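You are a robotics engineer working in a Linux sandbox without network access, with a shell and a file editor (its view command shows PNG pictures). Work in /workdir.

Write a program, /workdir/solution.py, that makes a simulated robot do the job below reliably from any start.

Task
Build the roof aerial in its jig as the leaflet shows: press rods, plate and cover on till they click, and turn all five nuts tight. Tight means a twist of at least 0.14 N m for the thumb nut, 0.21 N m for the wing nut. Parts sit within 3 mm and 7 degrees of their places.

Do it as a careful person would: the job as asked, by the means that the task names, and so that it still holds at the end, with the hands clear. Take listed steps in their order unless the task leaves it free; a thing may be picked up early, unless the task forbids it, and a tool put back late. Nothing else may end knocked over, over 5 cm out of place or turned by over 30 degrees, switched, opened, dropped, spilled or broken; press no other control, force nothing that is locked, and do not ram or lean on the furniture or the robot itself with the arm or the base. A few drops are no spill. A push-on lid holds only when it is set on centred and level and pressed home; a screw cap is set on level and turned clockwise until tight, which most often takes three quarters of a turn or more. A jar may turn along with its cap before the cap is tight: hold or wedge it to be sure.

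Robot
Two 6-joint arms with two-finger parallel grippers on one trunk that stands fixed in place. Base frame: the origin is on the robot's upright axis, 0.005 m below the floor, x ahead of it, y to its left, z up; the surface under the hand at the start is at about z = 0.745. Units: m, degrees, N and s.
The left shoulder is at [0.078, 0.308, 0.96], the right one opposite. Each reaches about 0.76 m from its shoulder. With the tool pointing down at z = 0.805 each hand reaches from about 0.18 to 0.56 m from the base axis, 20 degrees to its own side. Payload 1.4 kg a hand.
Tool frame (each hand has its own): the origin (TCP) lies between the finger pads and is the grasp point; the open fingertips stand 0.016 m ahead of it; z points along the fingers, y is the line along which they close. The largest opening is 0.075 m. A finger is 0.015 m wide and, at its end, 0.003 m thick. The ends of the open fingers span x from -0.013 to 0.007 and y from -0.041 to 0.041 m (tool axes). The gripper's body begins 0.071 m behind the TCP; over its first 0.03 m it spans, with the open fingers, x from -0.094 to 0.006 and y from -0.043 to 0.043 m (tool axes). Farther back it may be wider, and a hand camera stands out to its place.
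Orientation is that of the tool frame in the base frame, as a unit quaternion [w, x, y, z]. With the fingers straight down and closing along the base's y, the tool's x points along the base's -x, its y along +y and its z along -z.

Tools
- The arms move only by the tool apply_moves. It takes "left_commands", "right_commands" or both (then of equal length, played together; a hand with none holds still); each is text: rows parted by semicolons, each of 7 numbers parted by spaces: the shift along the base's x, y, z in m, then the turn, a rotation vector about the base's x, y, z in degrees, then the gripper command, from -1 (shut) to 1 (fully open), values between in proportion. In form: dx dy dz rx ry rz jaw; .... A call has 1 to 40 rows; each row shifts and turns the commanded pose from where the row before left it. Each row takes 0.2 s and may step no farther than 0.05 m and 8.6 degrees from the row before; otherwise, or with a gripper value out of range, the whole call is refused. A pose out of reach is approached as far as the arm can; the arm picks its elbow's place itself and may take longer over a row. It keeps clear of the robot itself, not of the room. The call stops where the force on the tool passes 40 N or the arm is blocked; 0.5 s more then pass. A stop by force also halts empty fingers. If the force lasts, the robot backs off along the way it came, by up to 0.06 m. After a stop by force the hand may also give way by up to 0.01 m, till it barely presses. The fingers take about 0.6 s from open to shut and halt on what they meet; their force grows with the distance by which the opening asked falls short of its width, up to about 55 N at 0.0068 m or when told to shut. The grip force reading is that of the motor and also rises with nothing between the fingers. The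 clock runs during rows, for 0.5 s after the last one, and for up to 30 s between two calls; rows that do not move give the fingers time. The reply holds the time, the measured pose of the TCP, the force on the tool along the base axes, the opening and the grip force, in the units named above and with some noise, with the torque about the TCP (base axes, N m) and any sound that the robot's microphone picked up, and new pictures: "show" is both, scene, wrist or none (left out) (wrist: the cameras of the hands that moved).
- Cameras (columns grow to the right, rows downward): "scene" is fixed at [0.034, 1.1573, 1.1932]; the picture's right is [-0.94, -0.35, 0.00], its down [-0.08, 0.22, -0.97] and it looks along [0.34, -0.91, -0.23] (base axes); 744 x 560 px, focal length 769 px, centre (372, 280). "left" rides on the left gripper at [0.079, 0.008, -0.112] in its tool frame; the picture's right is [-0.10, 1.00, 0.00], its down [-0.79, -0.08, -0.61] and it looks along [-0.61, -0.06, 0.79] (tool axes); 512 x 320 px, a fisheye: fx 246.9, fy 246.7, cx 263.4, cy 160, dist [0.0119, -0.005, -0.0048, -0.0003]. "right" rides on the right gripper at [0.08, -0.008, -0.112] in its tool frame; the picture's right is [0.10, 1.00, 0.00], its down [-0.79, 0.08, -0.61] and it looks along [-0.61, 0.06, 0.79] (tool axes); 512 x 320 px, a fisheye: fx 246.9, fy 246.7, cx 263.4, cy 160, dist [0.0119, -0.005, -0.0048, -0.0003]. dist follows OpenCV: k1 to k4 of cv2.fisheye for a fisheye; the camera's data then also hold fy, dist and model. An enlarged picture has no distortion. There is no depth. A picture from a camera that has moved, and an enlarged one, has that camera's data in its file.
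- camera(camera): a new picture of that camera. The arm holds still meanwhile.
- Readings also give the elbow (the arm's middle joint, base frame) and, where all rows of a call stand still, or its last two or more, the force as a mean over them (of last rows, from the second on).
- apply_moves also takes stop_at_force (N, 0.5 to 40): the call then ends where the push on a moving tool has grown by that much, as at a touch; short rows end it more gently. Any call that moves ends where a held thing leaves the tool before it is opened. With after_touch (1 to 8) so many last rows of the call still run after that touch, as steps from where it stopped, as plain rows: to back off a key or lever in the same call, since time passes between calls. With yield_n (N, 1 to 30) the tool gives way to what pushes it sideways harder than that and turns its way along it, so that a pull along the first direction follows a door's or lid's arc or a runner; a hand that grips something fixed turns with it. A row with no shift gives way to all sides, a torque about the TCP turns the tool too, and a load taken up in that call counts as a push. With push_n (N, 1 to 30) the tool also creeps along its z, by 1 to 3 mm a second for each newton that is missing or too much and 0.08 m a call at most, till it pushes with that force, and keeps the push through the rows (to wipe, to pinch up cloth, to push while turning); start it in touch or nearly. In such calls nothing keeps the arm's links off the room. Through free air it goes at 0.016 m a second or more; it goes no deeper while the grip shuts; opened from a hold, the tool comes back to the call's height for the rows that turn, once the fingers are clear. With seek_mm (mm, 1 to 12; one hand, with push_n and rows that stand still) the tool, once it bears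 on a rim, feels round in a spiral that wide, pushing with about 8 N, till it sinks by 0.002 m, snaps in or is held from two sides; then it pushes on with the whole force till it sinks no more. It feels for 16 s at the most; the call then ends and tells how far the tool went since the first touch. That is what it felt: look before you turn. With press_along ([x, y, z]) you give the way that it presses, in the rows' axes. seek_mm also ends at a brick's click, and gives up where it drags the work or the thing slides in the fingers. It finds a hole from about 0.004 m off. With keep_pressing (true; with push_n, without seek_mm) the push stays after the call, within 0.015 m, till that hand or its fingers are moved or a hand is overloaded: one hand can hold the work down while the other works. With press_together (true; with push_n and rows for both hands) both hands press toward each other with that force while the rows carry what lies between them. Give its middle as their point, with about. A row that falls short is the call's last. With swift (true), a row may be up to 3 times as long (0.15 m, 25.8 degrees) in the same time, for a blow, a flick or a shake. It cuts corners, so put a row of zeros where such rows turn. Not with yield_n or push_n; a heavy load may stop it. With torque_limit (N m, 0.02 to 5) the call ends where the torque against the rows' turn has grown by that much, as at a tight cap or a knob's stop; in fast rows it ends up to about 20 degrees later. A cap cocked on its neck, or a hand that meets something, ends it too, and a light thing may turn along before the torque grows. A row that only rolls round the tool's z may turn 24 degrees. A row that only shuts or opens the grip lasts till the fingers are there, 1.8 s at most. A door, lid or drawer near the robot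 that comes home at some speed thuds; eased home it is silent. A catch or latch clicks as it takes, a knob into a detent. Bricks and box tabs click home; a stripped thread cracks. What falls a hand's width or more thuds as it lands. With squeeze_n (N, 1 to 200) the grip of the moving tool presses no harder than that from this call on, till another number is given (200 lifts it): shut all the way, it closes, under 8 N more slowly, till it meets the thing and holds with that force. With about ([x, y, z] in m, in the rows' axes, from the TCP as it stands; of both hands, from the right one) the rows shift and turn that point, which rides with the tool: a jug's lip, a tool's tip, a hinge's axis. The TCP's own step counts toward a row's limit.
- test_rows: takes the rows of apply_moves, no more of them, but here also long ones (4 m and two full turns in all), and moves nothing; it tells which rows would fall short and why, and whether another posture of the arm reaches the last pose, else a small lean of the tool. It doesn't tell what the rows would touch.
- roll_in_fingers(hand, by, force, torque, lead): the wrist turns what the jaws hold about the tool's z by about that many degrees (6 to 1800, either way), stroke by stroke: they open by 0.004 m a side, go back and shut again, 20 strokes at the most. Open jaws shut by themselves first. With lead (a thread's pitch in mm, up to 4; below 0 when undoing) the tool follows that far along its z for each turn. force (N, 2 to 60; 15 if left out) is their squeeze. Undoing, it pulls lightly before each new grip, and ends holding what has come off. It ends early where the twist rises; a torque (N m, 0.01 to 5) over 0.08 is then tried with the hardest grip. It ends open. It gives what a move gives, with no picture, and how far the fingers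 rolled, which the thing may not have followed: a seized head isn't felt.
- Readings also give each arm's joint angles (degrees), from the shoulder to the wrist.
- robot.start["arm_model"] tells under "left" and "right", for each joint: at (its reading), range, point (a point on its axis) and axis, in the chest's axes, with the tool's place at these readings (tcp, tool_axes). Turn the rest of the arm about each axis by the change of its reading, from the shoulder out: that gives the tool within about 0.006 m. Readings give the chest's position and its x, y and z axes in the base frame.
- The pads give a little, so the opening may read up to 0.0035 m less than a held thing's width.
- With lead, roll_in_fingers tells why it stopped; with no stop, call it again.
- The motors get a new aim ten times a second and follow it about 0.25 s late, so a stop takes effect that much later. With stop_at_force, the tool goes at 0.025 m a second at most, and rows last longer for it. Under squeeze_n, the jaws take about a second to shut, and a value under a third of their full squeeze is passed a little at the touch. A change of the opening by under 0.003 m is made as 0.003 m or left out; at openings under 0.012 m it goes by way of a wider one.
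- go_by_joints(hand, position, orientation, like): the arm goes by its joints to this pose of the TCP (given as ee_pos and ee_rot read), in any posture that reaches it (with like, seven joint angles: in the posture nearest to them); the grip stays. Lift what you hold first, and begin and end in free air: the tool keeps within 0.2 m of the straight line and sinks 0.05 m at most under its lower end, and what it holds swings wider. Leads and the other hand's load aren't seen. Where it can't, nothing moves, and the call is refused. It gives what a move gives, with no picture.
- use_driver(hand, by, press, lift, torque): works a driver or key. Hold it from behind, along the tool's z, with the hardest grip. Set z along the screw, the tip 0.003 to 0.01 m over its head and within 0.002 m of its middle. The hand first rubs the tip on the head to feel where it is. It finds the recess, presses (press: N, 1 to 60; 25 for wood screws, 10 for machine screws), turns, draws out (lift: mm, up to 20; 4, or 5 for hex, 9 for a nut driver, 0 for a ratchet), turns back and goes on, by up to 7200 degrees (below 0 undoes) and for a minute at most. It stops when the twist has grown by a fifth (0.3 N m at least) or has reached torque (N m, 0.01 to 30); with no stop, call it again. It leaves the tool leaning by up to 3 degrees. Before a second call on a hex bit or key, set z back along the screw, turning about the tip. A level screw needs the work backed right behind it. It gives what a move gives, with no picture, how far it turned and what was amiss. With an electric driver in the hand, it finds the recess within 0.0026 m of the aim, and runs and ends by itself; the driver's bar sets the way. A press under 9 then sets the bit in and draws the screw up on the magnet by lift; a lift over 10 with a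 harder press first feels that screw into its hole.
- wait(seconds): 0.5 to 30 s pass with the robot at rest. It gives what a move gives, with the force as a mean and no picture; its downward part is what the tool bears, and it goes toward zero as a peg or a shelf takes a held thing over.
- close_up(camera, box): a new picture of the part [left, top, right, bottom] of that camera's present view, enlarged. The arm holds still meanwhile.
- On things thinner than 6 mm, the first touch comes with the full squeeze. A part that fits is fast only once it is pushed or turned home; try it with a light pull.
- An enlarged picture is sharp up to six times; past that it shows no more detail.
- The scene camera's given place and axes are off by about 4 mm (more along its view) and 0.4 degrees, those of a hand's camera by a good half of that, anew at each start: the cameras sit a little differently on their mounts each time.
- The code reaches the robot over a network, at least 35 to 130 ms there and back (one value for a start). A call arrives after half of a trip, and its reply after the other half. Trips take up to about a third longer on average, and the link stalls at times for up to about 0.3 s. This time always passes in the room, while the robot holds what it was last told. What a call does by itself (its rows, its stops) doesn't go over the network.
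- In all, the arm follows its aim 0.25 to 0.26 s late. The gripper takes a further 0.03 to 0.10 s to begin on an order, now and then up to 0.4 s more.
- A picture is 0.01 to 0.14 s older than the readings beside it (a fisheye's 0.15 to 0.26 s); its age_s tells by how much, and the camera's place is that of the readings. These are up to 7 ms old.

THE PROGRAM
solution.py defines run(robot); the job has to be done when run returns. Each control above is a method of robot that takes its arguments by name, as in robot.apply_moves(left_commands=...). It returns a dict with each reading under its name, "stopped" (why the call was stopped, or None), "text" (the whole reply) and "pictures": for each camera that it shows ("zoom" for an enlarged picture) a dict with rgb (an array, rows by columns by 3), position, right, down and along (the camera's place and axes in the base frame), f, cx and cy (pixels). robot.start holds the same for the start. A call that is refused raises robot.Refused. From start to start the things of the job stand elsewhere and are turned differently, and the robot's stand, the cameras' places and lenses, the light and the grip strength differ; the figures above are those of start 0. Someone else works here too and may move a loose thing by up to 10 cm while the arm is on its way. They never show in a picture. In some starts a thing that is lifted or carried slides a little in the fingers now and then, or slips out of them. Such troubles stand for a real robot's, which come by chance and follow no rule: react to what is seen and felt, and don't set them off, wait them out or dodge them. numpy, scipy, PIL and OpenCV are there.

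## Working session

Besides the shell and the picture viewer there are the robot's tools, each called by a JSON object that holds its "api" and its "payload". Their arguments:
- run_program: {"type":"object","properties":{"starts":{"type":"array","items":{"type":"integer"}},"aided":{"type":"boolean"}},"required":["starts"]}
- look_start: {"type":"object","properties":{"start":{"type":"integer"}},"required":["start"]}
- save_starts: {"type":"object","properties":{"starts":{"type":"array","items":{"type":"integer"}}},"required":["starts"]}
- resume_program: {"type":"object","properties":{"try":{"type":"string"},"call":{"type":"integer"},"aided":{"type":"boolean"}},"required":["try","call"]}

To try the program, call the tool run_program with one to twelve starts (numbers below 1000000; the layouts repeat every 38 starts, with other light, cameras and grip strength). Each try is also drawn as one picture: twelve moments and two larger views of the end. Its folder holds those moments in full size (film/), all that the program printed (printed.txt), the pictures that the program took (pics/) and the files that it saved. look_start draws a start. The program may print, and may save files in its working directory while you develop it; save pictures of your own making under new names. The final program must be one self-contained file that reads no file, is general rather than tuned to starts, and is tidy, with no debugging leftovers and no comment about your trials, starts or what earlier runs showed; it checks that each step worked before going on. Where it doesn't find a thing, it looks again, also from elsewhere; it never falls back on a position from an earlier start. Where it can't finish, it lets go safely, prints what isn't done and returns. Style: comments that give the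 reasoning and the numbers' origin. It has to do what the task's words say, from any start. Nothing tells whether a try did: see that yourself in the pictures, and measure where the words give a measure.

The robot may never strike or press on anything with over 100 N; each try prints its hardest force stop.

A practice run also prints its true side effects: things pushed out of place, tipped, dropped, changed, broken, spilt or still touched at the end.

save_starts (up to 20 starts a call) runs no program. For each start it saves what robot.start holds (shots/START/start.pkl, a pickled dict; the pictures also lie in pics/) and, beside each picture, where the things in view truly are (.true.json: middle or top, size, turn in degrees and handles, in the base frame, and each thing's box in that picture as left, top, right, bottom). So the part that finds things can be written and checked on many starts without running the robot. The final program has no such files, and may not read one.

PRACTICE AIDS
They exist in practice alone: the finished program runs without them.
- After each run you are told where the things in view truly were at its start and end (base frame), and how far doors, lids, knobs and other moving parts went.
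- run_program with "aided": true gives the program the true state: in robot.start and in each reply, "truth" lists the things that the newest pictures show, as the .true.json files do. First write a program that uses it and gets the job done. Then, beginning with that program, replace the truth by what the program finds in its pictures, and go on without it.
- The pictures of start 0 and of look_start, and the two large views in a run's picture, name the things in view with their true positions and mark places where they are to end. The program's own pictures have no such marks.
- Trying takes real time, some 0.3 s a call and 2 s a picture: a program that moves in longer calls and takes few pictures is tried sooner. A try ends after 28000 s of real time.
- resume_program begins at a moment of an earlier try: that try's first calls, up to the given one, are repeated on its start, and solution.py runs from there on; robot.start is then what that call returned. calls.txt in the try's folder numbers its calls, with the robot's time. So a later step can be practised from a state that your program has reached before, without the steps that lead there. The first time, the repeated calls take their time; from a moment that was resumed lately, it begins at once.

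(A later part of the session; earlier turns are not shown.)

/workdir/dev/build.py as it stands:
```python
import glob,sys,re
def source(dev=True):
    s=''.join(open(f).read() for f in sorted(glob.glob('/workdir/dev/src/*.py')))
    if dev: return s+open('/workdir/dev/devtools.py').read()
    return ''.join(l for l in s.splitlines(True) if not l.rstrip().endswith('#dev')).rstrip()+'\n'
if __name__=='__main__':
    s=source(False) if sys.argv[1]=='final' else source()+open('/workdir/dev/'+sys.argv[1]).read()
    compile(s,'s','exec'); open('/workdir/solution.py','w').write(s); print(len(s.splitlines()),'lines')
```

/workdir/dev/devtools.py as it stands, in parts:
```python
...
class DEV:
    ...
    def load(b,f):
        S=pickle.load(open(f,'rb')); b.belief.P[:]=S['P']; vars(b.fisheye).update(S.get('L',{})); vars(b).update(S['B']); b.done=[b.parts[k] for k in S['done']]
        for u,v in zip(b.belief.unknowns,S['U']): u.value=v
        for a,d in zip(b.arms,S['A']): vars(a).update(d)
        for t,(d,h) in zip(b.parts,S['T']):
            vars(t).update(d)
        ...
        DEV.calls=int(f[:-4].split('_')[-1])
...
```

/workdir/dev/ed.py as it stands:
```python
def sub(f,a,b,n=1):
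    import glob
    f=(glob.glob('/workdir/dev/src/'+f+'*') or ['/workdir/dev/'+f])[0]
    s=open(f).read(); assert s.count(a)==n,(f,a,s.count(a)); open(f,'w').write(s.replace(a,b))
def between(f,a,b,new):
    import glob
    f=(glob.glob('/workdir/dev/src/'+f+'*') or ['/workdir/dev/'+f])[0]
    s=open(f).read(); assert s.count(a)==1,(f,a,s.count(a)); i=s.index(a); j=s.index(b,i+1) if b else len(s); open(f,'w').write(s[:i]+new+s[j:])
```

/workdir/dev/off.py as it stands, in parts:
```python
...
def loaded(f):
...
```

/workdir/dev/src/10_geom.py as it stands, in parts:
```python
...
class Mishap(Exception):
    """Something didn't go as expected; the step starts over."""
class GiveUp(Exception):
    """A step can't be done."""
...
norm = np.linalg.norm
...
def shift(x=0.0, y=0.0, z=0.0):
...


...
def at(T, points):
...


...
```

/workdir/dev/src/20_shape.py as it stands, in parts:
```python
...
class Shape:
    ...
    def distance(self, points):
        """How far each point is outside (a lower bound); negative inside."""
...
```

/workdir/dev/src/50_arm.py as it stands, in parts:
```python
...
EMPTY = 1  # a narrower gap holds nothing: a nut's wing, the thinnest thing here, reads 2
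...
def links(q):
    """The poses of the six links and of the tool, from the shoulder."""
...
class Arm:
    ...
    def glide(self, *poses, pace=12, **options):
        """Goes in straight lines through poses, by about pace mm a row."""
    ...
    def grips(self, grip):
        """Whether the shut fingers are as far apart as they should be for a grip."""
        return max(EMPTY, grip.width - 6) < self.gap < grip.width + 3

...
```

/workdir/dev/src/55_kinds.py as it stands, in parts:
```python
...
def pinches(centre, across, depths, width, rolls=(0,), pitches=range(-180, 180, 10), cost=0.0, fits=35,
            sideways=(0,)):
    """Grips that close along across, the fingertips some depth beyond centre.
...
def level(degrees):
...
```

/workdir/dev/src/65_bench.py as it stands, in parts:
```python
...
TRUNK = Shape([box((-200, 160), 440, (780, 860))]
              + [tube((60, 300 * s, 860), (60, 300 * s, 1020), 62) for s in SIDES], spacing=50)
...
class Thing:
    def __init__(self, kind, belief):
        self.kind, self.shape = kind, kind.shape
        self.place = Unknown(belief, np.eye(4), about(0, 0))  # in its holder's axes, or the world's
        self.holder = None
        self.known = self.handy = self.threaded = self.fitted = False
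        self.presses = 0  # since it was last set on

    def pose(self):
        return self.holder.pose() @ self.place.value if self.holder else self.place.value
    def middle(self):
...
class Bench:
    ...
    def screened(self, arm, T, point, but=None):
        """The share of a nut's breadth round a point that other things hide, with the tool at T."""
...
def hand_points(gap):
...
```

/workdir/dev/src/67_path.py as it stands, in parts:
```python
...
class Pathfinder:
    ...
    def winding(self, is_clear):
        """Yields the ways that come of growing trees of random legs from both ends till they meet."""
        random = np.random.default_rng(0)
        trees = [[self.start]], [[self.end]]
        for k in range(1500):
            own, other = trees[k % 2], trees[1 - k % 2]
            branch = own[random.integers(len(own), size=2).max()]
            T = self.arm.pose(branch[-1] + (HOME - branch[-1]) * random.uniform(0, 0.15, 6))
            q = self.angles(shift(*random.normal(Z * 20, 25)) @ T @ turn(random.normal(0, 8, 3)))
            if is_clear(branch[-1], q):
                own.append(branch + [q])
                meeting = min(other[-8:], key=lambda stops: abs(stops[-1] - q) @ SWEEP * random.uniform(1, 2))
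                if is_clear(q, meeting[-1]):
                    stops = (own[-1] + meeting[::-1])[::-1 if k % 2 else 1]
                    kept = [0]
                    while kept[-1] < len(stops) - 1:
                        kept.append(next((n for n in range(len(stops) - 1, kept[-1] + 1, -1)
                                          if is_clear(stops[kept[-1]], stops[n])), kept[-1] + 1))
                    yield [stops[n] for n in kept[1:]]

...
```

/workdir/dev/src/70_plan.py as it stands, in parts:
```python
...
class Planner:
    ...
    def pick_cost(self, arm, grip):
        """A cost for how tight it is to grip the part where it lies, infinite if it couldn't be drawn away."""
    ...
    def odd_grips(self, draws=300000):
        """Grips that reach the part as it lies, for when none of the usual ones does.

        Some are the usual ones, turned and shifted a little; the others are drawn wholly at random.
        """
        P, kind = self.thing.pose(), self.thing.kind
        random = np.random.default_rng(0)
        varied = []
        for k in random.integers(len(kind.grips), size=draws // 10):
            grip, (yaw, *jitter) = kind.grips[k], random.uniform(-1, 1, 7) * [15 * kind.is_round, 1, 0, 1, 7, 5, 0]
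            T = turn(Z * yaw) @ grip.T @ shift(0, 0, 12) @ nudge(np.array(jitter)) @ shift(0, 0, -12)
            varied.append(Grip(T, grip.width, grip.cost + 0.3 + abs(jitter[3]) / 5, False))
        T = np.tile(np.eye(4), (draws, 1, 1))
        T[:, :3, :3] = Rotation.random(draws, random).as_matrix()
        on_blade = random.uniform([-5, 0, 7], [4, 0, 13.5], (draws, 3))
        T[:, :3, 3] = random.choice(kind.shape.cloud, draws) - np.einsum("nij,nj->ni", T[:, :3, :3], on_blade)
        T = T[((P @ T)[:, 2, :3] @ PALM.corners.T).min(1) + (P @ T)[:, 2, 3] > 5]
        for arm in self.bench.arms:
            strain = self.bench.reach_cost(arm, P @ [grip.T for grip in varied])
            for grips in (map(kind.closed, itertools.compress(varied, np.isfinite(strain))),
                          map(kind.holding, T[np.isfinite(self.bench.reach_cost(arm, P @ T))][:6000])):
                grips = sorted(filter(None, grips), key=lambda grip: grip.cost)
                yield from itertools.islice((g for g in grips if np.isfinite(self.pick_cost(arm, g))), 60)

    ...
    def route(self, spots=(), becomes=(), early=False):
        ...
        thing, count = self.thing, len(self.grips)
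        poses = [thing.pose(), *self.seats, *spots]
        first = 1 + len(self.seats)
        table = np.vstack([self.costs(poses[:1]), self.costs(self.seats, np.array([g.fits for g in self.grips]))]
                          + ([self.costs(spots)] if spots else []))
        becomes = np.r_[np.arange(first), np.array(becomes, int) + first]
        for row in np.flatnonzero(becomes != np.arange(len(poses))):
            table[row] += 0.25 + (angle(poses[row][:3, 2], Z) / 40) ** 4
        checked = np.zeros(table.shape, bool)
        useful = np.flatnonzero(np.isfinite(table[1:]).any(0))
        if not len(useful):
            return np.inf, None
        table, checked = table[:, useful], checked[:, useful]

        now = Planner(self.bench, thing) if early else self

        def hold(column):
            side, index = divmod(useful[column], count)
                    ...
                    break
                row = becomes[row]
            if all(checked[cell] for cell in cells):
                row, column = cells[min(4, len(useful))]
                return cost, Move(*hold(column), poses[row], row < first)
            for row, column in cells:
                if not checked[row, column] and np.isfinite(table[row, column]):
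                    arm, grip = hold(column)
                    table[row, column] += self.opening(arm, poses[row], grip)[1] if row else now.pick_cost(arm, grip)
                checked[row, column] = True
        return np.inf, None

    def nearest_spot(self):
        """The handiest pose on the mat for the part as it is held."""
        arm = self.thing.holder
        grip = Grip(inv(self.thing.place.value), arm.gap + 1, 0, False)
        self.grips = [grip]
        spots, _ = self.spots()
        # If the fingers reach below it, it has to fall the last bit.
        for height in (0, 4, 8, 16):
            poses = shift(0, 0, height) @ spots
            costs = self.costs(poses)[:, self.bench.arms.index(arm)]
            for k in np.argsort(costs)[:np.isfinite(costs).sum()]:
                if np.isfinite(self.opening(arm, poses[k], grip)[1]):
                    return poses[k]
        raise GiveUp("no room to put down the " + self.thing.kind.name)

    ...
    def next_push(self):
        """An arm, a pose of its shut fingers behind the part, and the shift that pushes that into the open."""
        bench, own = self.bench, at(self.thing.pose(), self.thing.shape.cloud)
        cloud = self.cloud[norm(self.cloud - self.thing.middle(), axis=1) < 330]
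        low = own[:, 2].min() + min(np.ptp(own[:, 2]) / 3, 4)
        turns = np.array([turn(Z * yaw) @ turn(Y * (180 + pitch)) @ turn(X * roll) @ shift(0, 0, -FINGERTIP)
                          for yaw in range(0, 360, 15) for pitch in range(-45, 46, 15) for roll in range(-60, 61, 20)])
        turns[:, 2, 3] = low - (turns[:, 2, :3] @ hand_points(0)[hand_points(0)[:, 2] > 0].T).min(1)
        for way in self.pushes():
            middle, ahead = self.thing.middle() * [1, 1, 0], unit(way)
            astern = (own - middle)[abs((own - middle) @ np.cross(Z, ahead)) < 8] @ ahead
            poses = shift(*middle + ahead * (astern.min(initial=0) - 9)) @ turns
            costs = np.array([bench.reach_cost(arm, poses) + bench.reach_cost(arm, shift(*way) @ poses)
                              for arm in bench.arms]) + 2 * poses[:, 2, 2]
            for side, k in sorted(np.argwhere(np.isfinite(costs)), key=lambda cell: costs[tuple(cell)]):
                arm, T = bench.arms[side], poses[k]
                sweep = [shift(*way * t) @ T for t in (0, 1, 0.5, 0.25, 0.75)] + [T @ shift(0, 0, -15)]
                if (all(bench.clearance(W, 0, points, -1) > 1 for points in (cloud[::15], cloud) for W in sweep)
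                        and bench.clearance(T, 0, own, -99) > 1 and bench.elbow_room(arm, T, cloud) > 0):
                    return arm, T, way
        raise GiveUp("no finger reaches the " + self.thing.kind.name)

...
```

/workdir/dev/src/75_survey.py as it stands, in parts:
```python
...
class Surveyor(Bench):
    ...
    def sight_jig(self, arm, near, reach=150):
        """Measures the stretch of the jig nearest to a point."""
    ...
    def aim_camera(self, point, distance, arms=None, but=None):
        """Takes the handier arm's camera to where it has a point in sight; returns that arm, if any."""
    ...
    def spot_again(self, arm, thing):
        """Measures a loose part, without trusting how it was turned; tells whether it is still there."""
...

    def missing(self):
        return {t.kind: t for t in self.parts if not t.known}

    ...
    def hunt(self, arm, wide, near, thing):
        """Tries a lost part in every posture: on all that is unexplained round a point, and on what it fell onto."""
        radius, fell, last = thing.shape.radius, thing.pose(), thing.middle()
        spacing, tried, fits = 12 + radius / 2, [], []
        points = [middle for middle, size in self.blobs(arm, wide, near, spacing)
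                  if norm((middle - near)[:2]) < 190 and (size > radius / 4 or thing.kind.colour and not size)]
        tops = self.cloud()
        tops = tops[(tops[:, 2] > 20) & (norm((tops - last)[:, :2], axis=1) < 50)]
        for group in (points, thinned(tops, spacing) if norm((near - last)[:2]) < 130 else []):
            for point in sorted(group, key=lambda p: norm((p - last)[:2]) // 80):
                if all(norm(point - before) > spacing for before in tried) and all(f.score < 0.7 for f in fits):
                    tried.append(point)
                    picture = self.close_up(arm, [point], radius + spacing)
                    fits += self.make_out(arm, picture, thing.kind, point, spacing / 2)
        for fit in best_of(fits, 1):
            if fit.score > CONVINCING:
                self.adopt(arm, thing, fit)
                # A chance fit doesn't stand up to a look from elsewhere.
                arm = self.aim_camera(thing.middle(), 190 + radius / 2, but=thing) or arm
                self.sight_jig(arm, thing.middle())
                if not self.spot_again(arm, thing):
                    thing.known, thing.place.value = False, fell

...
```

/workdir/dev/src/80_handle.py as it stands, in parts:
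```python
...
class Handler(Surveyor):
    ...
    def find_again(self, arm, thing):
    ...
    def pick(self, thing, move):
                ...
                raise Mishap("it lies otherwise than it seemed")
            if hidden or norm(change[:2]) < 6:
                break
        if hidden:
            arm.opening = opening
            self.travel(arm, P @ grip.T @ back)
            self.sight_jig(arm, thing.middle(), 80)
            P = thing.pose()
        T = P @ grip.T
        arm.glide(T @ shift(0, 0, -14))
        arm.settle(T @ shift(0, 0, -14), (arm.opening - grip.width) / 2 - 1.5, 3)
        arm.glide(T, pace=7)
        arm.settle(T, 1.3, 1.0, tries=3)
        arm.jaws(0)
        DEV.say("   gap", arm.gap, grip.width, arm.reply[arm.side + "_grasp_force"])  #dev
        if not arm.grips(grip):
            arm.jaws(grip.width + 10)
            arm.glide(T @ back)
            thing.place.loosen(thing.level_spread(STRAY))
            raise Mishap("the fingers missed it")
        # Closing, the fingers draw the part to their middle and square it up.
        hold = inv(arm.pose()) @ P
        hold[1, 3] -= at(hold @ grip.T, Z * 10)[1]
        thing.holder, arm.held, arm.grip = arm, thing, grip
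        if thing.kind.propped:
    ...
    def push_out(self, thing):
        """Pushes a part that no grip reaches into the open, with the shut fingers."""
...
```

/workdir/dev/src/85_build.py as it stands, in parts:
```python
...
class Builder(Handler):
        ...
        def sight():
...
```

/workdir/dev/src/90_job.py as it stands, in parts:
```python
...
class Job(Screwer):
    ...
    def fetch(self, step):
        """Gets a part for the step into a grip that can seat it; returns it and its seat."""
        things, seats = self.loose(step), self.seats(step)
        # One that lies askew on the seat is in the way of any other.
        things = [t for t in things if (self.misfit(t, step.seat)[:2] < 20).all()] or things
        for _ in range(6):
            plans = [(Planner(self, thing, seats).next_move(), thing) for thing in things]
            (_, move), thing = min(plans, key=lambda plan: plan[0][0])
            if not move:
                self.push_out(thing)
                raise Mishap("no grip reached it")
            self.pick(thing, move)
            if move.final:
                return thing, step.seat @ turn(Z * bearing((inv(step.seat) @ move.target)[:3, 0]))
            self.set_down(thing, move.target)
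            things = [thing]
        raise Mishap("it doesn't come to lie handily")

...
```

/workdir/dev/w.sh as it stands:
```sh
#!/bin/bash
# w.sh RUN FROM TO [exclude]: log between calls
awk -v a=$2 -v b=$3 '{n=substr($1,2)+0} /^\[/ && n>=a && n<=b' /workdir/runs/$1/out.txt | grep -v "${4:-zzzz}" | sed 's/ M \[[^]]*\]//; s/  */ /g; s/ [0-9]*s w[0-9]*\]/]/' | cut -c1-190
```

View /workdir/dev/m.png

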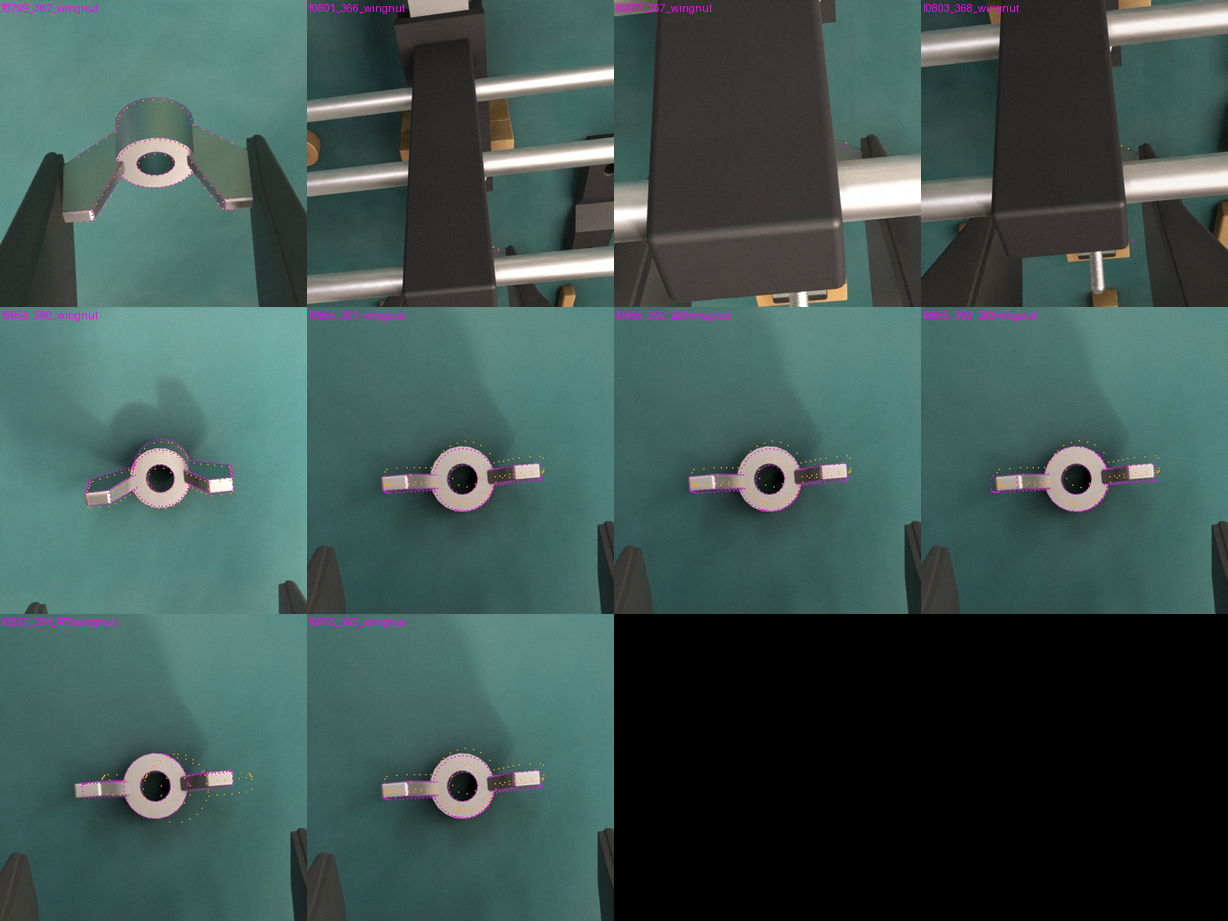

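```bash
cd /workdir/dev; ./w.sh 047_start43 727 785 "swing\|lift\|jig" | cut -c1-150; cat src/55_kinds.py
```

```text
[727] fit 354 r reflector sc 0.76 len 521 d [-0.2 0.2 -0.2] [ 0.3 0.1 -0.7] sur 0.41
[727] end [-0.4 -0.4 1.4 0.1 0.2 -0.7]
[727] DONE reflector [0.5 1.4 0.7]
[727] STEP 14 washer
[727] plan washer 2.29 right final [ -79.6 -154.5 8.2] -> [ 0. -142.1 52. ] up 0 0 w 23.2 tip [0. 0. 0.8] lean 0 0
[730] fit 355 r washer sc 0.83 len 142 d [0.9 0.6 2.8] [0.2 0. 0.1] sur 2.75
[731] settle 0 [-0.4 0.4 0.5]
[732] settle 0 [0.3 0.1 0.5]
[733] gap 0.0 23.2 42.5
[735] MISHAP the fingers missed it
[735] plan washer 2.43 right final [ -80.3 -154. 11.4] -> [ 0. -142.1 52. ] up 0 0 w 23.2 tip [0. 0. 0.8] lean 0 0
[737] fit 356 r washer sc 0.83 len 142 d [-0.1 -0.5 -0.7] [-0. 0.1 0.2] sur 0.5
[738] settle 0 [ 0.3 -0.2 1.1]
[739] settle 0 [ 0.8 -0.1 0.7]
[740] gap 0.0 23.2 42.0
[742] MISHAP the fingers missed it
[742] plan washer 3.4 right final [ -80.5 -154.6 11. ] -> [ 0. -142.1 52. ] up 0 0 w 23.2 tip [0. 0. 0.8] lean 0 0
[744] fit 357 r washer sc 0.83 len 142 d [1. 0.2 0. ] [ 0. -0. 0.2] sur 0.34
[745] settle 0 [ 0.7 -0.4 1.6]
[746] settle 0 [-0.9 -0.8 -0.4]
[747] gap 21.6 23.2 54.7
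[748] !! apply_moves ['stopped in row 2 (right hand): the held thing left the tool; the commanded pose is now the measured one']
[748] MISHAP it has slipped from the fingers
[749] MISHAP it has fallen
[749] aim right [ -82.3 -160.3 8. ] -0.12 [ -6.7 8.8 116.2 58.9 15. 3.5] 0.0
[754] blob 359 [ -79. -155.] 0 None [('washer', 0.82, 142, 100, 2)]
[754] blob 360 [ -79. -155.] 1 None [('washer', 0.8, 142, 100, 2)]
[754] blob 361 [ -79. -155.] 2 None [('washer', 0.77, 142, 100, 3)]
[754] aim right [ -80.7 -155.2 10.7] 0.24 [-16.1 6.9 135.6 34.4 18. -37.3] 0.0
[757] fit 363 r washer sc 0.82 len 141 d [0.5 0.3 1.1] [-0. -0.2 -0.1] sur 1.66
[757] plan washer 4.34 right final [ -80.4 -155. 9. ] -> [ 0. -142.1 52. ] up 0 0 w 23.2 tip [0. 0. 0.8] lean 0 0
[759] fit 364 r washer sc 0.83 len 142 d [ 0.7 -0.1 0.8] [-0.1 -0. -0. ] sur 1.51
[760] settle 0 [0.5 0.4 0.2]
[761] settle 0 [0.3 0. 0.5]
[762] gap 0.0 23.2 42.3
[764] MISHAP the fingers missed it
[764] plan washer 5.26 right final [ -80.4 -155.1 9.9] -> [ 0. -142.1 52. ] up 0 0 w 23.2 tip [0. 0. 0.8] lean 0 0
[766] fit 365 r washer sc 0.82 len 142 d [0.5 0.2 0.4] [ 0. -0.1 0.1] sur 0.39
[767] settle 0 [ 0.3 -0.2 0.9]
[768] settle 0 [ 0.5 -0.2 0.8]
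[769] gap 0.0 23.2 42.0
[771] MISHAP the fingers missed it
[771] plan washer 5.5 right final [ -79.8 -154.9 10. ] -> [ 0. -142.1 52. ] up 0 0 w 23.2 tip [0. 0. 0.8] lean 0 0
[773] fit 366 r washer sc 0.82 len 142 d [ 0. -0.2 0.2] [ 0. -0. 0.1] sur 0.24
[774] settle 0 [-0.2 0.6 0.5]
[775] settle 0 [0.3 0.7 0.2]
[776] gap 20.9 23.2 55.4
[779] fit 367 r washer held sc 0.79 len 89 d [0.3 0.3 1. ] [ 0.1 0.5 -0. ] sur 1.09
[781] fit 369 r reflector sc 0.77 len 323 d [ 0.2 -0.2 -0.8] [-0. -0.4 0.2] sur 1.77
[781] fit 370 r washer held sc 0.74 len 89 d [-0. 0.1 0.1] [-0. -0. 0.] sur 0.27
[783] fit 372 r reflector sc 0.75 len 280 d [-0.1 -0.2 -0. ] [-0.1 -0.5 0.1] sur 2.25
[783] fit 373 r washer held sc 0.76 len 89 d [-0.1 0.1 0.1] [ 0.1 0.1 -0. ] sur 0.26
[783] seen [ 0.5 -0.6 19.7 -0.1 0. -0.2] F [-1.2, 0.2, 0.6] gap 20.9
[784] settle 1 [-0.1 -0.3 -0.6]
[785] sink 10 [-0.5 -0.9 11.3 -0.2 -0. 0.1] F [-1.9, -1.2, 1.0] gap 20.9
# ----------------------------------------------------------------------------
# The kinds of part: how each can lie, and how it can be gripped
# ----------------------------------------------------------------------------

# The parts' colours, as their chroma less the mat's.
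RED, YELLOW, BLUE, GREY = (-1.25, -0.05), (-0.5, -0.7), (-0.12, 0.45), None


def has_colour(tint, colour):
    return (unit(tint) @ unit(np.array(colour)) > 0.9) & (norm(tint, axis=-1) > 0.55 * norm(colour))


def leans_to(tint, colour):
    """Whether a tint lies off grey towards this colour more than any other; glare doesn't change that."""
    along = (tint + TEAL) @ unit(np.array([colour, RED, YELLOW, BLUE, (0, 0)]) + TEAL).T
    return along[..., 0] >= along.max(-1).clip(0.15) - 1e-6


Grip = namedtuple("Grip", "T width cost fits")


def pinches(centre, across, depths, width, rolls=(0,), pitches=range(-180, 180, 10), cost=0.0, fits=35,
            sideways=(0,)):
    """Grips that close along across, the fingertips some depth beyond centre.

    They are pitched about the closing line, rolled out of it and shifted sideways. Those
    within fits degrees of upright may also put the part in its place.
    """
    centre, across = np.array(centre, float), unit(np.array(across, float))
    side = unit(np.cross(Z, across)) if abs(across[2]) < 0.999 else Y
    for s, depth, roll, pitch, x in itertools.product(SIDES, depths, rolls, pitches, sideways):
        T = shift(*centre) @ rotation_of([s * side, s * across, np.cross(side, across)])
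        T = T @ turn(Y * pitch) @ turn(X * roll) @ shift(x, 0, depth - FINGERTIP)
        awkward = cost + abs(roll) / 30 + 0.3 * depths.index(depth)
        yield Grip(T, width, awkward, angle(T[:3, 2], -Z) < fits)


def from_below(centre, across, width):
    """Slanting grips for turning over a part that lies upside down."""
    return pinches(centre, across, (2,), width, pitches=[s * a for s in SIDES for a in range(130, 155, 5)], cost=0.8)


def by_corner(grip):
    """The grip shifted so that a leaning blade bears near its lowest corner."""
    return grip._replace(T=grip.T @ shift(np.clip(15 * grip.T[2, 0], -5, 3.5)))


class Kind:
    """order is its symmetry about z. At the start it lies upright, or in one of the turns of found.

    It may be put down upright or in the turns of rests. Put down with one of the
    leans, either way, it rocks upright.
    """

    def __init__(self, name, shape, colour, order, grips, found=(), rests=(), leans=(), propped=False, twists=()):
        self.name, self.shape, self.colour, self.order, self.propped = name, shape, colour, order, propped
        self.is_rod, self.is_round = name.endswith("rod"), name.endswith(("nut", "washer"))
        self.postures = [self.grounded(turn(r)) for r in [0 * Z, *found]]
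        self.rests = [self.grounded(turn(r)) for r in [0 * Z, *rests]]
        self.leanings = [self.grounded(turn(lean * s)) for lean in leans for s in SIDES]
        if propped and shape.boxes[:, 1, 2].max() < 20:
            # On their blocks these can be gripped below their undersides; they then fall the last bit.
            self.leanings.append(shift(0, 0, 6))
        self.grips = [g for g in map(self.closed, itertools.chain(*grips)) if g]
        self.twists = list(itertools.chain(*twists))

    def grounded(self, T):
        return shift(0, 0, -at(T, self.shape.corners)[:, 2].min()) @ T

    def tumbled(self):
        """Postures about 15 degrees apart, with every side up that looks different, but no long thing on end."""
        postures = [self.grounded(turn(level(a) * tilt))
                    for tilt in range(0, {"washer": 60, "cover": 90}.get(self.name, 180) + 1, 15)
                    for a in np.arange(0, 360 / self.order, 90 / max(round(6 * np.sin(tilt * RAD)), 0.25))]
        return [T for T in postures if at(T, self.shape.middle)[2] < self.shape.middle[2] + 42]

    def closed(self, grip):
        """The grip centred on what lies between the blades, unless more than was meant does."""
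        points = at(inv(grip.T), self.shape.cloud)
        outside = np.where(abs(points[:, 1]) < grip.width / 2 + 16, FINGER.distance(points * [1, 0, 1] + Y), np.inf)
        between = points[outside < 0, 1]
        if len(between) and abs(np.ptp(between) - grip.width) < 3.5 and PALM.distance(points).min() > 5:
            # On their way in, the blades may land on what stands out right beside them.
            grazing = np.ptp(points[outside < 2.2, 1]) > np.ptp(between) + 4
            return Grip(grip.T @ shift(0, (between.min() + between.max()) / 2, 0), np.ptp(between),
                        grip.cost + grazing, grip.fits)

    def holding(self, T):
        """The grip that the fingers get by closing at T, if any; the likelier the part is to squirm, the dearer."""
        points = at(inv(T), np.r_[self.shape.cloud, self.shape.corners])
        outside = FINGER.solids[0].planes
        outside = outside[abs(outside[:, 1]) < 0.01]
        outside = (points @ outside[:, :3].T + outside[:, 3]).max(1)
        # It should come to the same if the blades are off by a millimetre or two.
        sure, maybe = points[outside < -2], points[outside < 1]
        if len(sure) < 2 or np.ptp(sure[:, 1]) < 6 or np.ptp(maybe[:, 1]) > WIDEST - 8:
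            return None
        low, high = sure[:, 1].min(), sure[:, 1].max()
        one, other = sure[sure[:, 1] < low + 0.5, ::2], sure[sure[:, 1] > high - 0.5, ::2]
        skew = norm(one[:, None] - other, axis=2).min() / (high - low)
        unsure = np.ptp(maybe[:, 1]) - (high - low)
        T = T @ shift(0, (low + high) / 2, 0)
        if skew < 0.7 and unsure < 3.5 and PALM.distance(at(inv(T), self.shape.cloud)).min() > 5:
            # The pads' friction is about 0.4; half of it is counted on. A part that turns
            # in the closing fingers is looked at anew, and mostly lies handier than before.
            squirms = skew > 0.2 or unsure > 1.2
            shallow = np.ptp(np.r_[points[outside < -4, 1], (low + high) / 2]) < high - low - 0.3
            lever = norm(at(T, Z * 10) - self.shape.middle)
            return Grip(T, high - low, 3 + 10 * skew + 4 * squirms + 2 * shallow + lever / 30, False)

    def nearest(self, T, other):
        """Of the poses that look the same as T, the one turned most like another."""
        yaw = bearing((inv(T) @ other)[:3, 0])
        return T @ turn(Z * (yaw - wrap(yaw, 360 / self.order)))


def level(degrees):
    return np.array([np.cos(degrees * RAD), np.sin(degrees * RAD), 0])


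def rod_kind(name, half, colour):
    grips = [pinches((0, 0, 20), X, (5.5, 4), 16),
             pinches((0, 0, 6), Y, (3.5, 1.5), 27.6, cost=0.2, fits=0)]
    for y, a in itertools.product((-26, 26, 17 - half, half - 17), range(0, 360, 10)):
        grips.append(pinches((0, y, 19.5), level(a)[[0, 2, 1]], (4.5,), 8, cost=abs(y) / 100, fits=0,
                             pitches=np.arange(-45, 46, 15) + 180 * (a >= 180)))
    return Kind(name, rod_shape(half), colour, 2, grips, found=[Y * 90, Y * 180],
                rests=[Y * 90, Y * -90, Y * 180], leans=[Y * 12])


def make_kinds():
    rolls = (0, -8, 8, -16, 16, -24, 24)
    pitches = (-40, -30, -20, -15, -10, -5, 0, 5, 15, 30)
    kinds = [
        rod_kind("short rod", 60, RED), rod_kind("medium rod", 68, YELLOW), rod_kind("long rod", 76, BLUE),
        Kind("plate", plate_shape(), GREY, 2, [pinches((0, 0, 17), X, (4, 2), 50)],
             leans=[Y * 35, X * 70]),
        Kind("dipole", dipole_shape(), GREY, 1,
             [pinches((x, y * s, 6.5), X, (6,), width) for s in SIDES for x, y, width in ((23, 24, 7), (0, 56, 53.5))],
             leans=[Y * 55], propped=True),
        Kind("balun", balun_shape(), GREY, 2,
             [pinches((0, 0, 9), X, (3.2,), 16), pinches((0, 0, 9), Y, (3.2, 2), 11.4),
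              *(from_below((0, y, 1.5), X, 24) for y in (-22, 22))],
             leans=[Y * 50, X * 75], propped=True),
        Kind("thumb nut", thumb_nut_shape(), YELLOW, 360,
             [pinches((0, 0, 11.5), level(a), (3,), 22.4) for a in range(0, 180, 30)]
             + [from_below((0, 0, 8.5), level(a), 22.4) for a in range(0, 180, 30)],
             rests=[level(a) * 100 for a in range(0, 360, 30)], leans=[level(a) * 25 for a in range(0, 180, 30)],
             twists=[map(by_corner, pinches((0, 0, 12), X, (0,), 22.4, pitches=pitches))]),
        Kind("cover", cover_shape(), GREY, 2, [pinches((0, 0, 20), X, (8,), 50, rolls[:5])],
             rests=[X * 90, X * -90], leans=[X * 35]),
        Kind("reflector", reflector_shape(), GREY, 1,
             [pinches((-22.3, 0, 95), X, (10,), 12), pinches((4, 0, 13.4), Y, (4,), 27.8)], propped=True),
        Kind("washer", washer_shape(), GREY, 360,
             [pinches((0, 0, 2), level(a), (3, 1.2), 23.2) for a in range(0, 180, 30)], propped=True),
        Kind("wing nut", wing_nut_shape(), GREY, 2,
             [pinches((0, 0, 14), X, (4, 2), 32.6), pinches((0, 0, 6), Y, (3.5,), 13.4),
              pinches((0, 0, 11), X, (3,), 32.6, cost=0.8, fits=0, sideways=(-3.5, 2.5)),
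              *(pinches((0, 6.7 * s, 4.6), Z, (4,), 9.3, pitches=np.arange(-20, 21, 10) + a, cost=0.2)
                for s in SIDES for a in (-90, 90))],
             found=[X * 88, X * 118], rests=[X * 88, X * -88], leans=[X * 25, X * 35],
             twists=[pinches((0, 0, 14), X, (3,), 32.6, pitches=pitches),
                     pinches((0, 0, 7), Y, (3,), 13.4, pitches=pitches, cost=0.3)]),
        Kind("saddle", saddle_shape(), GREY, 2,
             [pinches((x, 0, 8), Y, (5, 2), 24, rolls) for x in (-16, 16)]
             + [from_below((x, 0, 5), Y, 24) for x in (-36, 36)],
             rests=[X * 90, X * -90], leans=[X * 45, Y * 70]),
        Kind("strap", strap_shape(), YELLOW, 2,
             [pinches((x, 0, z), Y, (7, 5), 24, rolls) for x, z in ((0, 12), (-18, 2), (18, 2))],
             rests=[X * 90, X * -90], leans=[X * 45, Y * 70], propped=True),
    ]
    return {kind.name: kind for kind in kinds}
```

```bash
cd /workdir/runs; for f in 03[5-9]*/out.txt 04*/out.txt; do awk -v f=$f '/STEP .* washer/{on=1} /DONE washer/{on=0} on && /plan washer/{p=$0; sub(/.*tip/,"tip",p)} on && /   gap /{printf "%s %s gap %s\n", substr(f,1,11), p, $5}' $f; done | sed 's/  */ /g'; grep -n "def washer_shape" -A4 ../dev/src/25_parts.py; grep -n "^STEPS" -B3 -A16 ../dev/src/25_parts.py
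```

```text
038_start10 tip [0. 0. 0.8] lean 0 0 gap 21.8
039_start1/ tip [ 0.2 -0. 0.8] lean 10 10 gap 21.8
039_start14 tip [ 0.2 -0. 0.8] lean 10 10 gap 22.1
041_start13 tip [0. 0. 0.8] lean 0 0 gap 22.2
041_start15 tip [ 0.5 -0. -1. ] lean 10 10 gap 22.1
042_start8/ tip [0. 0. 0.8] lean 0 0 gap 21.6
043_start0/ tip [0. 0. 0.8] lean 0 0 gap 21.7
043_start7/ tip [ 0.5 -0. -1. ] lean 10 10 gap 21.7
044_start2/ tip [-0.3 -0.4 1.5] lean 33 33 gap 21.5
044_start2/ tip [0. 0. 0.8] lean 0 0 gap 21.3
044_start2/ [430 671s w1545] plan washer NONE [-107.6 -191.2 3.9 0.1 -0. -2. ] gap 31.8
044_start2/ [430 671s w1545] plan washer NONE [-107.6 -191.2 3.9 0.1 -0. -2. ] gap 31.8
044_start2/ [430 671s w1545] plan washer NONE [-107.6 -191.2 3.9 0.1 -0. -2. ] gap 49.1
044_start2/ [430 671s w1545] plan washer NONE [-107.6 -191.2 3.9 0.1 -0. -2. ] gap 0.0
044_start2/ [430 671s w1545] plan washer NONE [-107.6 -191.2 3.9 0.1 -0. -2. ] gap 22.2
044_start2/ [430 671s w1545] plan washer NONE [-107.6 -191.2 3.9 0.1 -0. -2. ] gap 49.1
044_start2/ [430 671s w1545] plan washer NONE [-107.6 -191.2 3.9 0.1 -0. -2. ] gap 52.5
044_start2/ [430 671s w1545] plan washer NONE [-107.6 -191.2 3.9 0.1 -0. -2. ] gap 11.0
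044_start2/ [430 671s w1545] plan washer NONE [-107.6 -191.2 3.9 0.1 -0. -2. ] gap 19.7
044_start2/ [430 671s w1545] plan washer NONE [-107.6 -191.2 3.9 0.1 -0. -2. ] gap 50.9
044_start2/ [430 671s w1545] plan washer NONE [-107.6 -191.2 3.9 0.1 -0. -2. ] gap 49.3
045_start11 tip [-0. 0. -1.] lean 0 0 gap 21.3
045_start11 tip [0. 0. 0.8] lean 3 0 gap 0.0
045_start11 tip [0. 0. 0.8] lean 1 0 gap 20.8
046_start6/ tip [0. 0. 0.8] lean 0 0 gap 21.7
046_start6/ tip [0. 0. 0.8] lean 0 0 gap 21.7
046_start7/ tip [0. 0. 0.8] lean 0 0 gap 21.7
047_start43 tip [0. 0. 0.8] lean 0 0 gap 0.0
047_start43 tip [0. 0. 0.8] lean 0 0 gap 0.0
047_start43 tip [0. 0. 0.8] lean 0 0 gap 21.6
047_start43 tip [0. 0. 0.8] lean 0 0 gap 0.0
047_start43 tip [0. 0. 0.8] lean 0 0 gap 0.0
047_start43 tip [0. 0. 0.8] lean 0 0 gap 20.9
047_start47 tip [ 0.2 -0. 0.8] lean 10 10 gap 21.6
047_start54 tip [ 0. 0. -1.] lean 0 0 gap 22.0
047_start57 tip [ 0.2 -0. 0.8] lean 11 10 gap 22.1
115:def washer_shape():
116-    return Shape([tube((0, 0, 0), (0, 0, 4), 11.6)], [hole((0, 0, 4), 3.3)], spacing=1)
117-
118-
119-def wing_nut_shape():
23-    return Step(kind, shift(x, y, BOOM_TOP + height) @ turn(Z * yaw), entry, finish)
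24-
25-
26:STEPS = [
27-    *(step(size + " rod", 0, y, -12, 90, 12, "press")
28-      for size, y in zip(["short"] * 2 + ["medium"] * 3 + ["long"] * 2, ROD_HOLES)),
29-    step("plate", 0, PLATE_HOLE, -12, 90, 12, "press"),
30-    step("dipole", 0, PLATE_HOLE - 23.5, 5, -90, 17),
31-    step("balun", 0, PLATE_HOLE, 8, 90, 14),
32-    *(step("thumb nut", x, PLATE_HOLE, 11, 0, 11, "screw") for x in (21, -21)),
33-    step("cover", 0, PLATE_HOLE, 5, 90, 5.4, "press"),
34-    step("reflector", 0, SHORT_STUD + 22.2, -11.5, -90, 19),
35-    step("washer", 0, SHORT_STUD, 4, 0, 15),
36-    step("wing nut", 0, SHORT_STUD, 8, 0, 11, "screw"),
37-    step("saddle", 0, np.mean(LONG_STUDS), 0, 90, 28),
38-    step("strap", 0, np.mean(LONG_STUDS), 14, 90, 14),
39-    *(step("wing nut", 0, y, 17, 0, 11, "screw") for y in LONG_STUDS),
40-]
41-
42-
```

```bash
cd /workdir/dev; cat > e.py <<'E'
from ed import *
sub('55','Grip = namedtuple("Grip", "T width cost fits")','''# T is the tool's pose in the part's axes. fits: it may seat the part. squirms: closing may turn the part.
Grip = namedtuple("Grip", "T width cost fits squirms", defaults=[False, False])''')
sub('55','+ 2 * shallow + lever / 30, False)','+ 2 * shallow + lever / 30, squirms=squirms)')
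sub('55','''            # The pads' friction is about 0.4; half of it is counted on. A part that turns
            # in the closing fingers is looked at anew, and mostly lies handier than before.
''','''            # The pads' friction is about 0.4; half of it is counted on.
''')
sub('55','{"washer": 60, "cover": 90}','{"washer": 60, "cover": 90, "wing nut": 135}')
sub('55','''             [pinches((0, 0, 2), level(a), (3, 1.2), 23.2) for a in range(0, 180, 30)], propped=True),''',
'''             [pinches((0, 0, 2), level(a), (depth,), 23.2, cost=cost)
              for a in range(0, 180, 30) for depth, cost in ((3, 0), (1.2, 1))], propped=True),''')
sub('50','return max(EMPTY, grip.width - 6) < self.gap < grip.width + 3','return EMPTY < self.gap < grip.width + 3 and (grip.squirms or self.gap > grip.width - 6)')
sub('70','grip.cost + 0.3 + abs(jitter[3]) / 5, False))','grip.cost + 0.3 + abs(jitter[3]) / 5))')
sub('70','arm.gap + 1, 0, False)','arm.gap + 1, 0)')
sub('70','''        random = np.random.default_rng(0)
        varied''','''        random = np.random.default_rng(len(self.bench.eyes))
        varied''')
sub('70','''        checked = np.zeros(table.shape, bool)
''','''        for row in range(first, len(poses)):
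            table[row] += sum(norm((poses[row] - end)[:2, 3]) for end in poses[:2]) / 3000
        checked = np.zeros(table.shape, bool)
''')
sub('70','''if row else now.pick_cost(arm, grip)
''','''if row else now.pick_cost(arm, grip)
                    if 0 < row < first:
                        # Over its seat, the part has to be in the camera's sight.
                        P = shift(0, 0, 12) @ poses[row]
                        table[row, column] += 4 * self.bench.screened(arm, P @ grip.T, at(P, thing.shape.middle), thing) ** 2
''')
sub('70','raise GiveUp("no finger reaches the " + self.thing.kind.name)','raise Mishap("no finger reaches it")')
sub('75','''                arm = self.aim_camera(thing.middle(), 190 + radius / 2, but=thing) or arm
                self.sight_jig(arm, thing.middle())
                if not self.spot_again(arm, thing):
''','''                if not self.spot_again(self.view_afresh(thing), thing):
''')
sub('75','''    def missing(self):''','''    def view_afresh(self, thing):
        """Takes a camera to a new view of a part; returns its arm."""
        arm = self.aim_camera(thing.middle(), 190 + thing.shape.radius / 2, but=thing)
        if not arm:
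            raise Mishap("no camera gets near it")
        self.sight_jig(arm, thing.middle())
        return arm

    def missing(self):''')
sub('90','''        for _ in range(6):
            plans''','''        for attempt in range(8):
            plans''')
sub('90','''            if not move:
                self.push_out(thing)
                raise Mishap("no grip reached it")
''','''            if not move and attempt % 2:
                self.push_out(thing)
                continue
            if not move:
                # Before it is pushed about, it is made sure how it lies.
                self.find_again(self.view_afresh(thing), thing)
                continue
''')
sub('65','''        self.presses = 0  # since it was last set on
''','''        self.presses = 0  # since it was last set on
        self.misses = 0  # grips in a row that shut on nothing
''')
sub('80','''        T = P @ grip.T
        arm.glide(T @ shift(0, 0, -14))''','''        # A picture tells a part's distance least well, so after a miss the fingers go deeper.
        T = P @ grip.T
        T = shift(0, 0, -np.clip(at(T, hand_points(round(opening)))[:, 2].min(), 0, 1.5 * min(thing.misses, 3))) @ T
        arm.glide(T @ shift(0, 0, -14))''')
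sub('80','''        if not arm.grips(grip):
''','''        thing.misses = thing.misses + 1 if arm.gap < EMPTY else 0
        if not arm.grips(grip):
''')
E
python e.py; cat off.py | sed -n 1,60p; cat t59.py | head -30
```

```text
import os
os.environ['OPENBLAS_NUM_THREADS']='1'
import build,glob,json
open('/tmp/dev_%d.py'%os.getpid(),'w').write(build.source())
exec(compile(build.source(),'/tmp/dev_%d.py'%os.getpid(),'exec'))
from types import SimpleNamespace as NS
_k=[]
_mk=make_kinds
def make_kinds():
    if not _k: _k.append(_mk())
    return _k[0]
def offline(s,cls=None):
    st=pickle.load(open(f'/workdir/shots/{s}/start.pkl','rb'))
    tr=list({(t['name'],tuple(t['centre'])):t for f in glob.glob(f'/workdir/shots/{s}/pics/*.true.json') for t in json.load(open(f))['things']}.values())
    b=(cls or Bench)(NS(start=st)); J=truth_jig(tr); b.stand.value=J
    for k,T in truth_poses(b.kinds,tr,J):
        t=next(t for t in b.parts if t.kind is k and not t.known); t.known=True; t.place.value=k.grounded(T) if abs(at(T,k.shape.corners)[:,2].min())<1.5 else T
    return b
def loaded(f):
    f=glob.glob('/workdir/runs/'+f)[0]; b=Job(NS(start=pickle.load(open('/workdir/shots/0/start.pkl','rb')))); DEV.load(b,f); return b
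from tplan import *
from scipy.spatial import ConvexHull
def stable(kind):
    rng=np.random.default_rng(0); lo,hi=kind.shape.corners.min(0),kind.shape.corners.max(0)
    p=rng.uniform(lo,hi,(60000,3)); com=p[kind.shape.distance(p)<=0].mean(0)
    H=ConvexHull(kind.shape.corners); out=[]
    for e in np.unique(H.equations.round(3),axis=0):
        n=e[:3]; q=com-n*(com@n+e[3])
        if (H.equations[:,:3]@q+H.equations[:,3]).max()<0.05:
            ax=np.cross(n,-Z); ax=unit(ax) if norm(ax)>1e-6 else X
            T=kind.grounded(turn(ax*angle(n,-Z)))
            if all(min(angle(at(turn(Z*a),n),m) for a in np.arange(0,360,360/kind.order))>20 for m,_ in out): out.append((n,T))
    return out
if __name__=='__main__':
  s=int(sys.argv[1]); DEV.out=open('/tmp/plan_f%d.txt'%s,'w')
  for i in map(int,sys.argv[2:]):
    st=STEPS[i]
    for n,T in stable(make_kinds()[st.kind]):
        if n[2]<float(os.environ.get("LO",-0.95)): continue
        b=setup(s)
        for j,u in enumerate(STEPS[:i]): t=b.loose(u)[0]; t.place.value=u.seat; t.fitted=True
        t=b.loose(st)[0]
        for o in b.loose(st)[1:]: o.known=False
        rng=np.random.default_rng(1)
        while True:
            P=shift(rng.uniform(-140,-60),rng.uniform(-250,150),0)@turn(Z*rng.uniform(0,360))@T
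            if KDTree(b.cloud(but=t)[:,:2]).query(at(P,t.shape.cloud)[:,:2])[0].min()>5: break
        t.place.value=P; t0=time.time()
        try: b.fetch(st); r='ok'
        except (GiveUp,Mishap) as e: r=str(e)
```

```bash
cd /workdir/dev; ./w.sh 047_start54 313 360 "fit\|settle\|!!\|sink\|seen" | cut -c1-190 | head -30; cat > t65.py <<'E'
from off import *
L=pickle.load(open('/workdir/runs/047_start54/log.pkl','rb'))
L=L if isinstance(L,list) else L[0]
b=loaded('047_start54/state_k2*')
for e in L:
    if isinstance(e,dict) and e.get('call') in (316,327,328,329,330,336,346,347,348,349):
        arm=b.arms[e['side']=='right']
        for q in (e['goal'],e['q']):
            Ls=[arm.shoulder@l for l in links(q)]; T=Ls[-1]; hand=at(T,hand_points(30)); d=TRUNK.distance(hand)
            print(e['call'],e['side'],q.round(),'tcp',T[:3,3].round(),'hand',d.min().round(),hand[d.argmin()].round(),'motor',at(Ls[3],[-45,0,74]).round(),TRUNK.distance(at(Ls[3],[[-45,0,74]])).round())
E
python t65.py
```

```text
[313] end [-0.5 -0. 1.1 -0.6 0.2 -0.3]
[313] DONE medium rod [0.4 1.1 0.7]
[313] STEP 4 medium rod
[313] plan cover NONE [-138.5 39.9 0.1 0.5 0.4 163.3]
[313] plan cover 2.71 right via [-138.5 39.9 0.1] -> [ 75. -108. 0.] up 0 0 w 52.9 tip [ 1.3 1.4 12.2] lean 13 13
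[313] swing left 1 22
[315] swing right 1 22
[318] swing right 1 22
[321] swing right 1 22
[323] MISHAP the arm is stopped on its way
[323] plan cover NONE [-138.5 39.9 0.1 0.5 0.4 163.3]
[323] plan cover 2.95 left via [-138.5 39.9 0.1] -> [125. 132. 0.] up 0 0 w 52.78 tip [ 1.2 2.7 12.6] lean 22 21
[324] swing right 1 22
[326] swing left 1 22
[340] gap 0.0 52.78 38.4
[342] MISHAP the fingers missed it
[342] plan cover NONE [-138.6 39.9 0.1 0.6 0.4 163.4]
[342] plan cover 9.54 left via [-138.6 39.9 0.1] -> [134.9 131.9 0.4] up 0 0 w 52.22 tip [ 0.8 -35. 21.1] lean 27 27
[343] swing left 1 22
[348] gap 52.2 52.22 49.5
[348] lift [0. 0. 3.] [ 0. 0. 41.]
[350] swing left 2 22
[355] down [-0.3 0.2 0.2 0.1 0.2 0.3] F [-2.5, 0.2, -0.5] gap 52.2
[358] plan cover 1.06 left final [134.1 131.2 -0. ] -> [ 0. -4.1 53. ] up 0 0 w 50.0 tip [ 0. 0. 12.] lean 0 0
[358] plan medium rod 1.48 left final [-84.6 340.4 0. ] -> [ 0. 127.6 36. ] up 0 0 w 16.0 tip [-0. 1. 14.6] lean 10 10
[358] swing left 3 22
316 right [65. 50. 71. 69.  5.  9.] tcp [215.  47. 827.] hand 28.0 [188.  57. 886.] motor [272. 147. 976.] [116.]
316 right [64. 50. 71. 69.  5.  9.] tcp [217.  46. 827.] hand 30.0 [190.  56. 886.] motor [275. 146. 976.] [116.]
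327 left [-53.  13. 127.  29. -23. -46.] tcp [211.  39. 829.] hand 28.0 [188.  22. 854.] motor [ 264.   26. 1006.] [146.]
327 left [-53.  13. 127.  29. -23. -46.] tcp [212.  39. 829.] hand 29.0 [189.  22. 854.] motor [ 265.   26. 1006.] [146.]
329 left [-53.  13. 127.  29. -23. -46.] tcp [211.  39. 829.] hand 28.0 [188.  22. 854.] motor [ 265.   26. 1006.] [146.]
329 left [-53.  13. 127.  29. -23. -46.] tcp [211.  39. 829.] hand 28.0 [188.  22. 854.] motor [ 265.   26. 1006.] [146.]
330 left [-53.  13. 127.  29. -23. -46.] tcp [211.  39. 829.] hand 28.0 [188.  22. 854.] motor [ 265.   26. 1006.] [146.]
330 left [-53.  13. 127.  29. -23. -46.] tcp [211.  39. 829.] hand 28.0 [188.  22. 854.] motor [ 265.   26. 1006.] [146.]
336 left [-53.  13. 127.  29. -23. -46.] tcp [211.  39. 829.] hand 28.0 [188.  22. 854.] motor [ 265.   26. 1006.] [146.]
336 left [-53.  13. 127.  29. -23. -46.] tcp [211.  39. 829.] hand 28.0 [188.  22. 854.] motor [ 265.   26. 1006.] [146.]
346 left [-45.  15. 130.  31. -29. -56.] tcp [217.  71. 812.] hand 31.0 [191.  41. 883.] motor [292.  65. 981.] [132.]
346 left [-45.  15. 129.  31. -29. -56.] tcp [218.  72. 812.] hand 32.0 [192.  42. 883.] motor [293.  66. 981.] [133.]
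347 left [-47.  17. 131.  27. -29. -54.] tcp [213.  66. 800.] hand 27.0 [187.  37. 870.] motor [286.  59. 969.] [126.]
347 left [-47.  17. 130.  27. -29. -54.] tcp [213.  66. 800.] hand 27.0 [187.  37. 870.] motor [287.  59. 968.] [127.]
349 left [-47.  11. 127.  37. -29. -54.] tcp [213.  66. 841.] hand 31.0 [191.  60. 833.] motor [ 287.   60. 1010.] [150.]
349 left [-47.  11. 127.  37. -29. -54.] tcp [213.  66. 841.] hand 32.0 [192.  59. 833.] motor [ 287.   59. 1010.] [150.]
```

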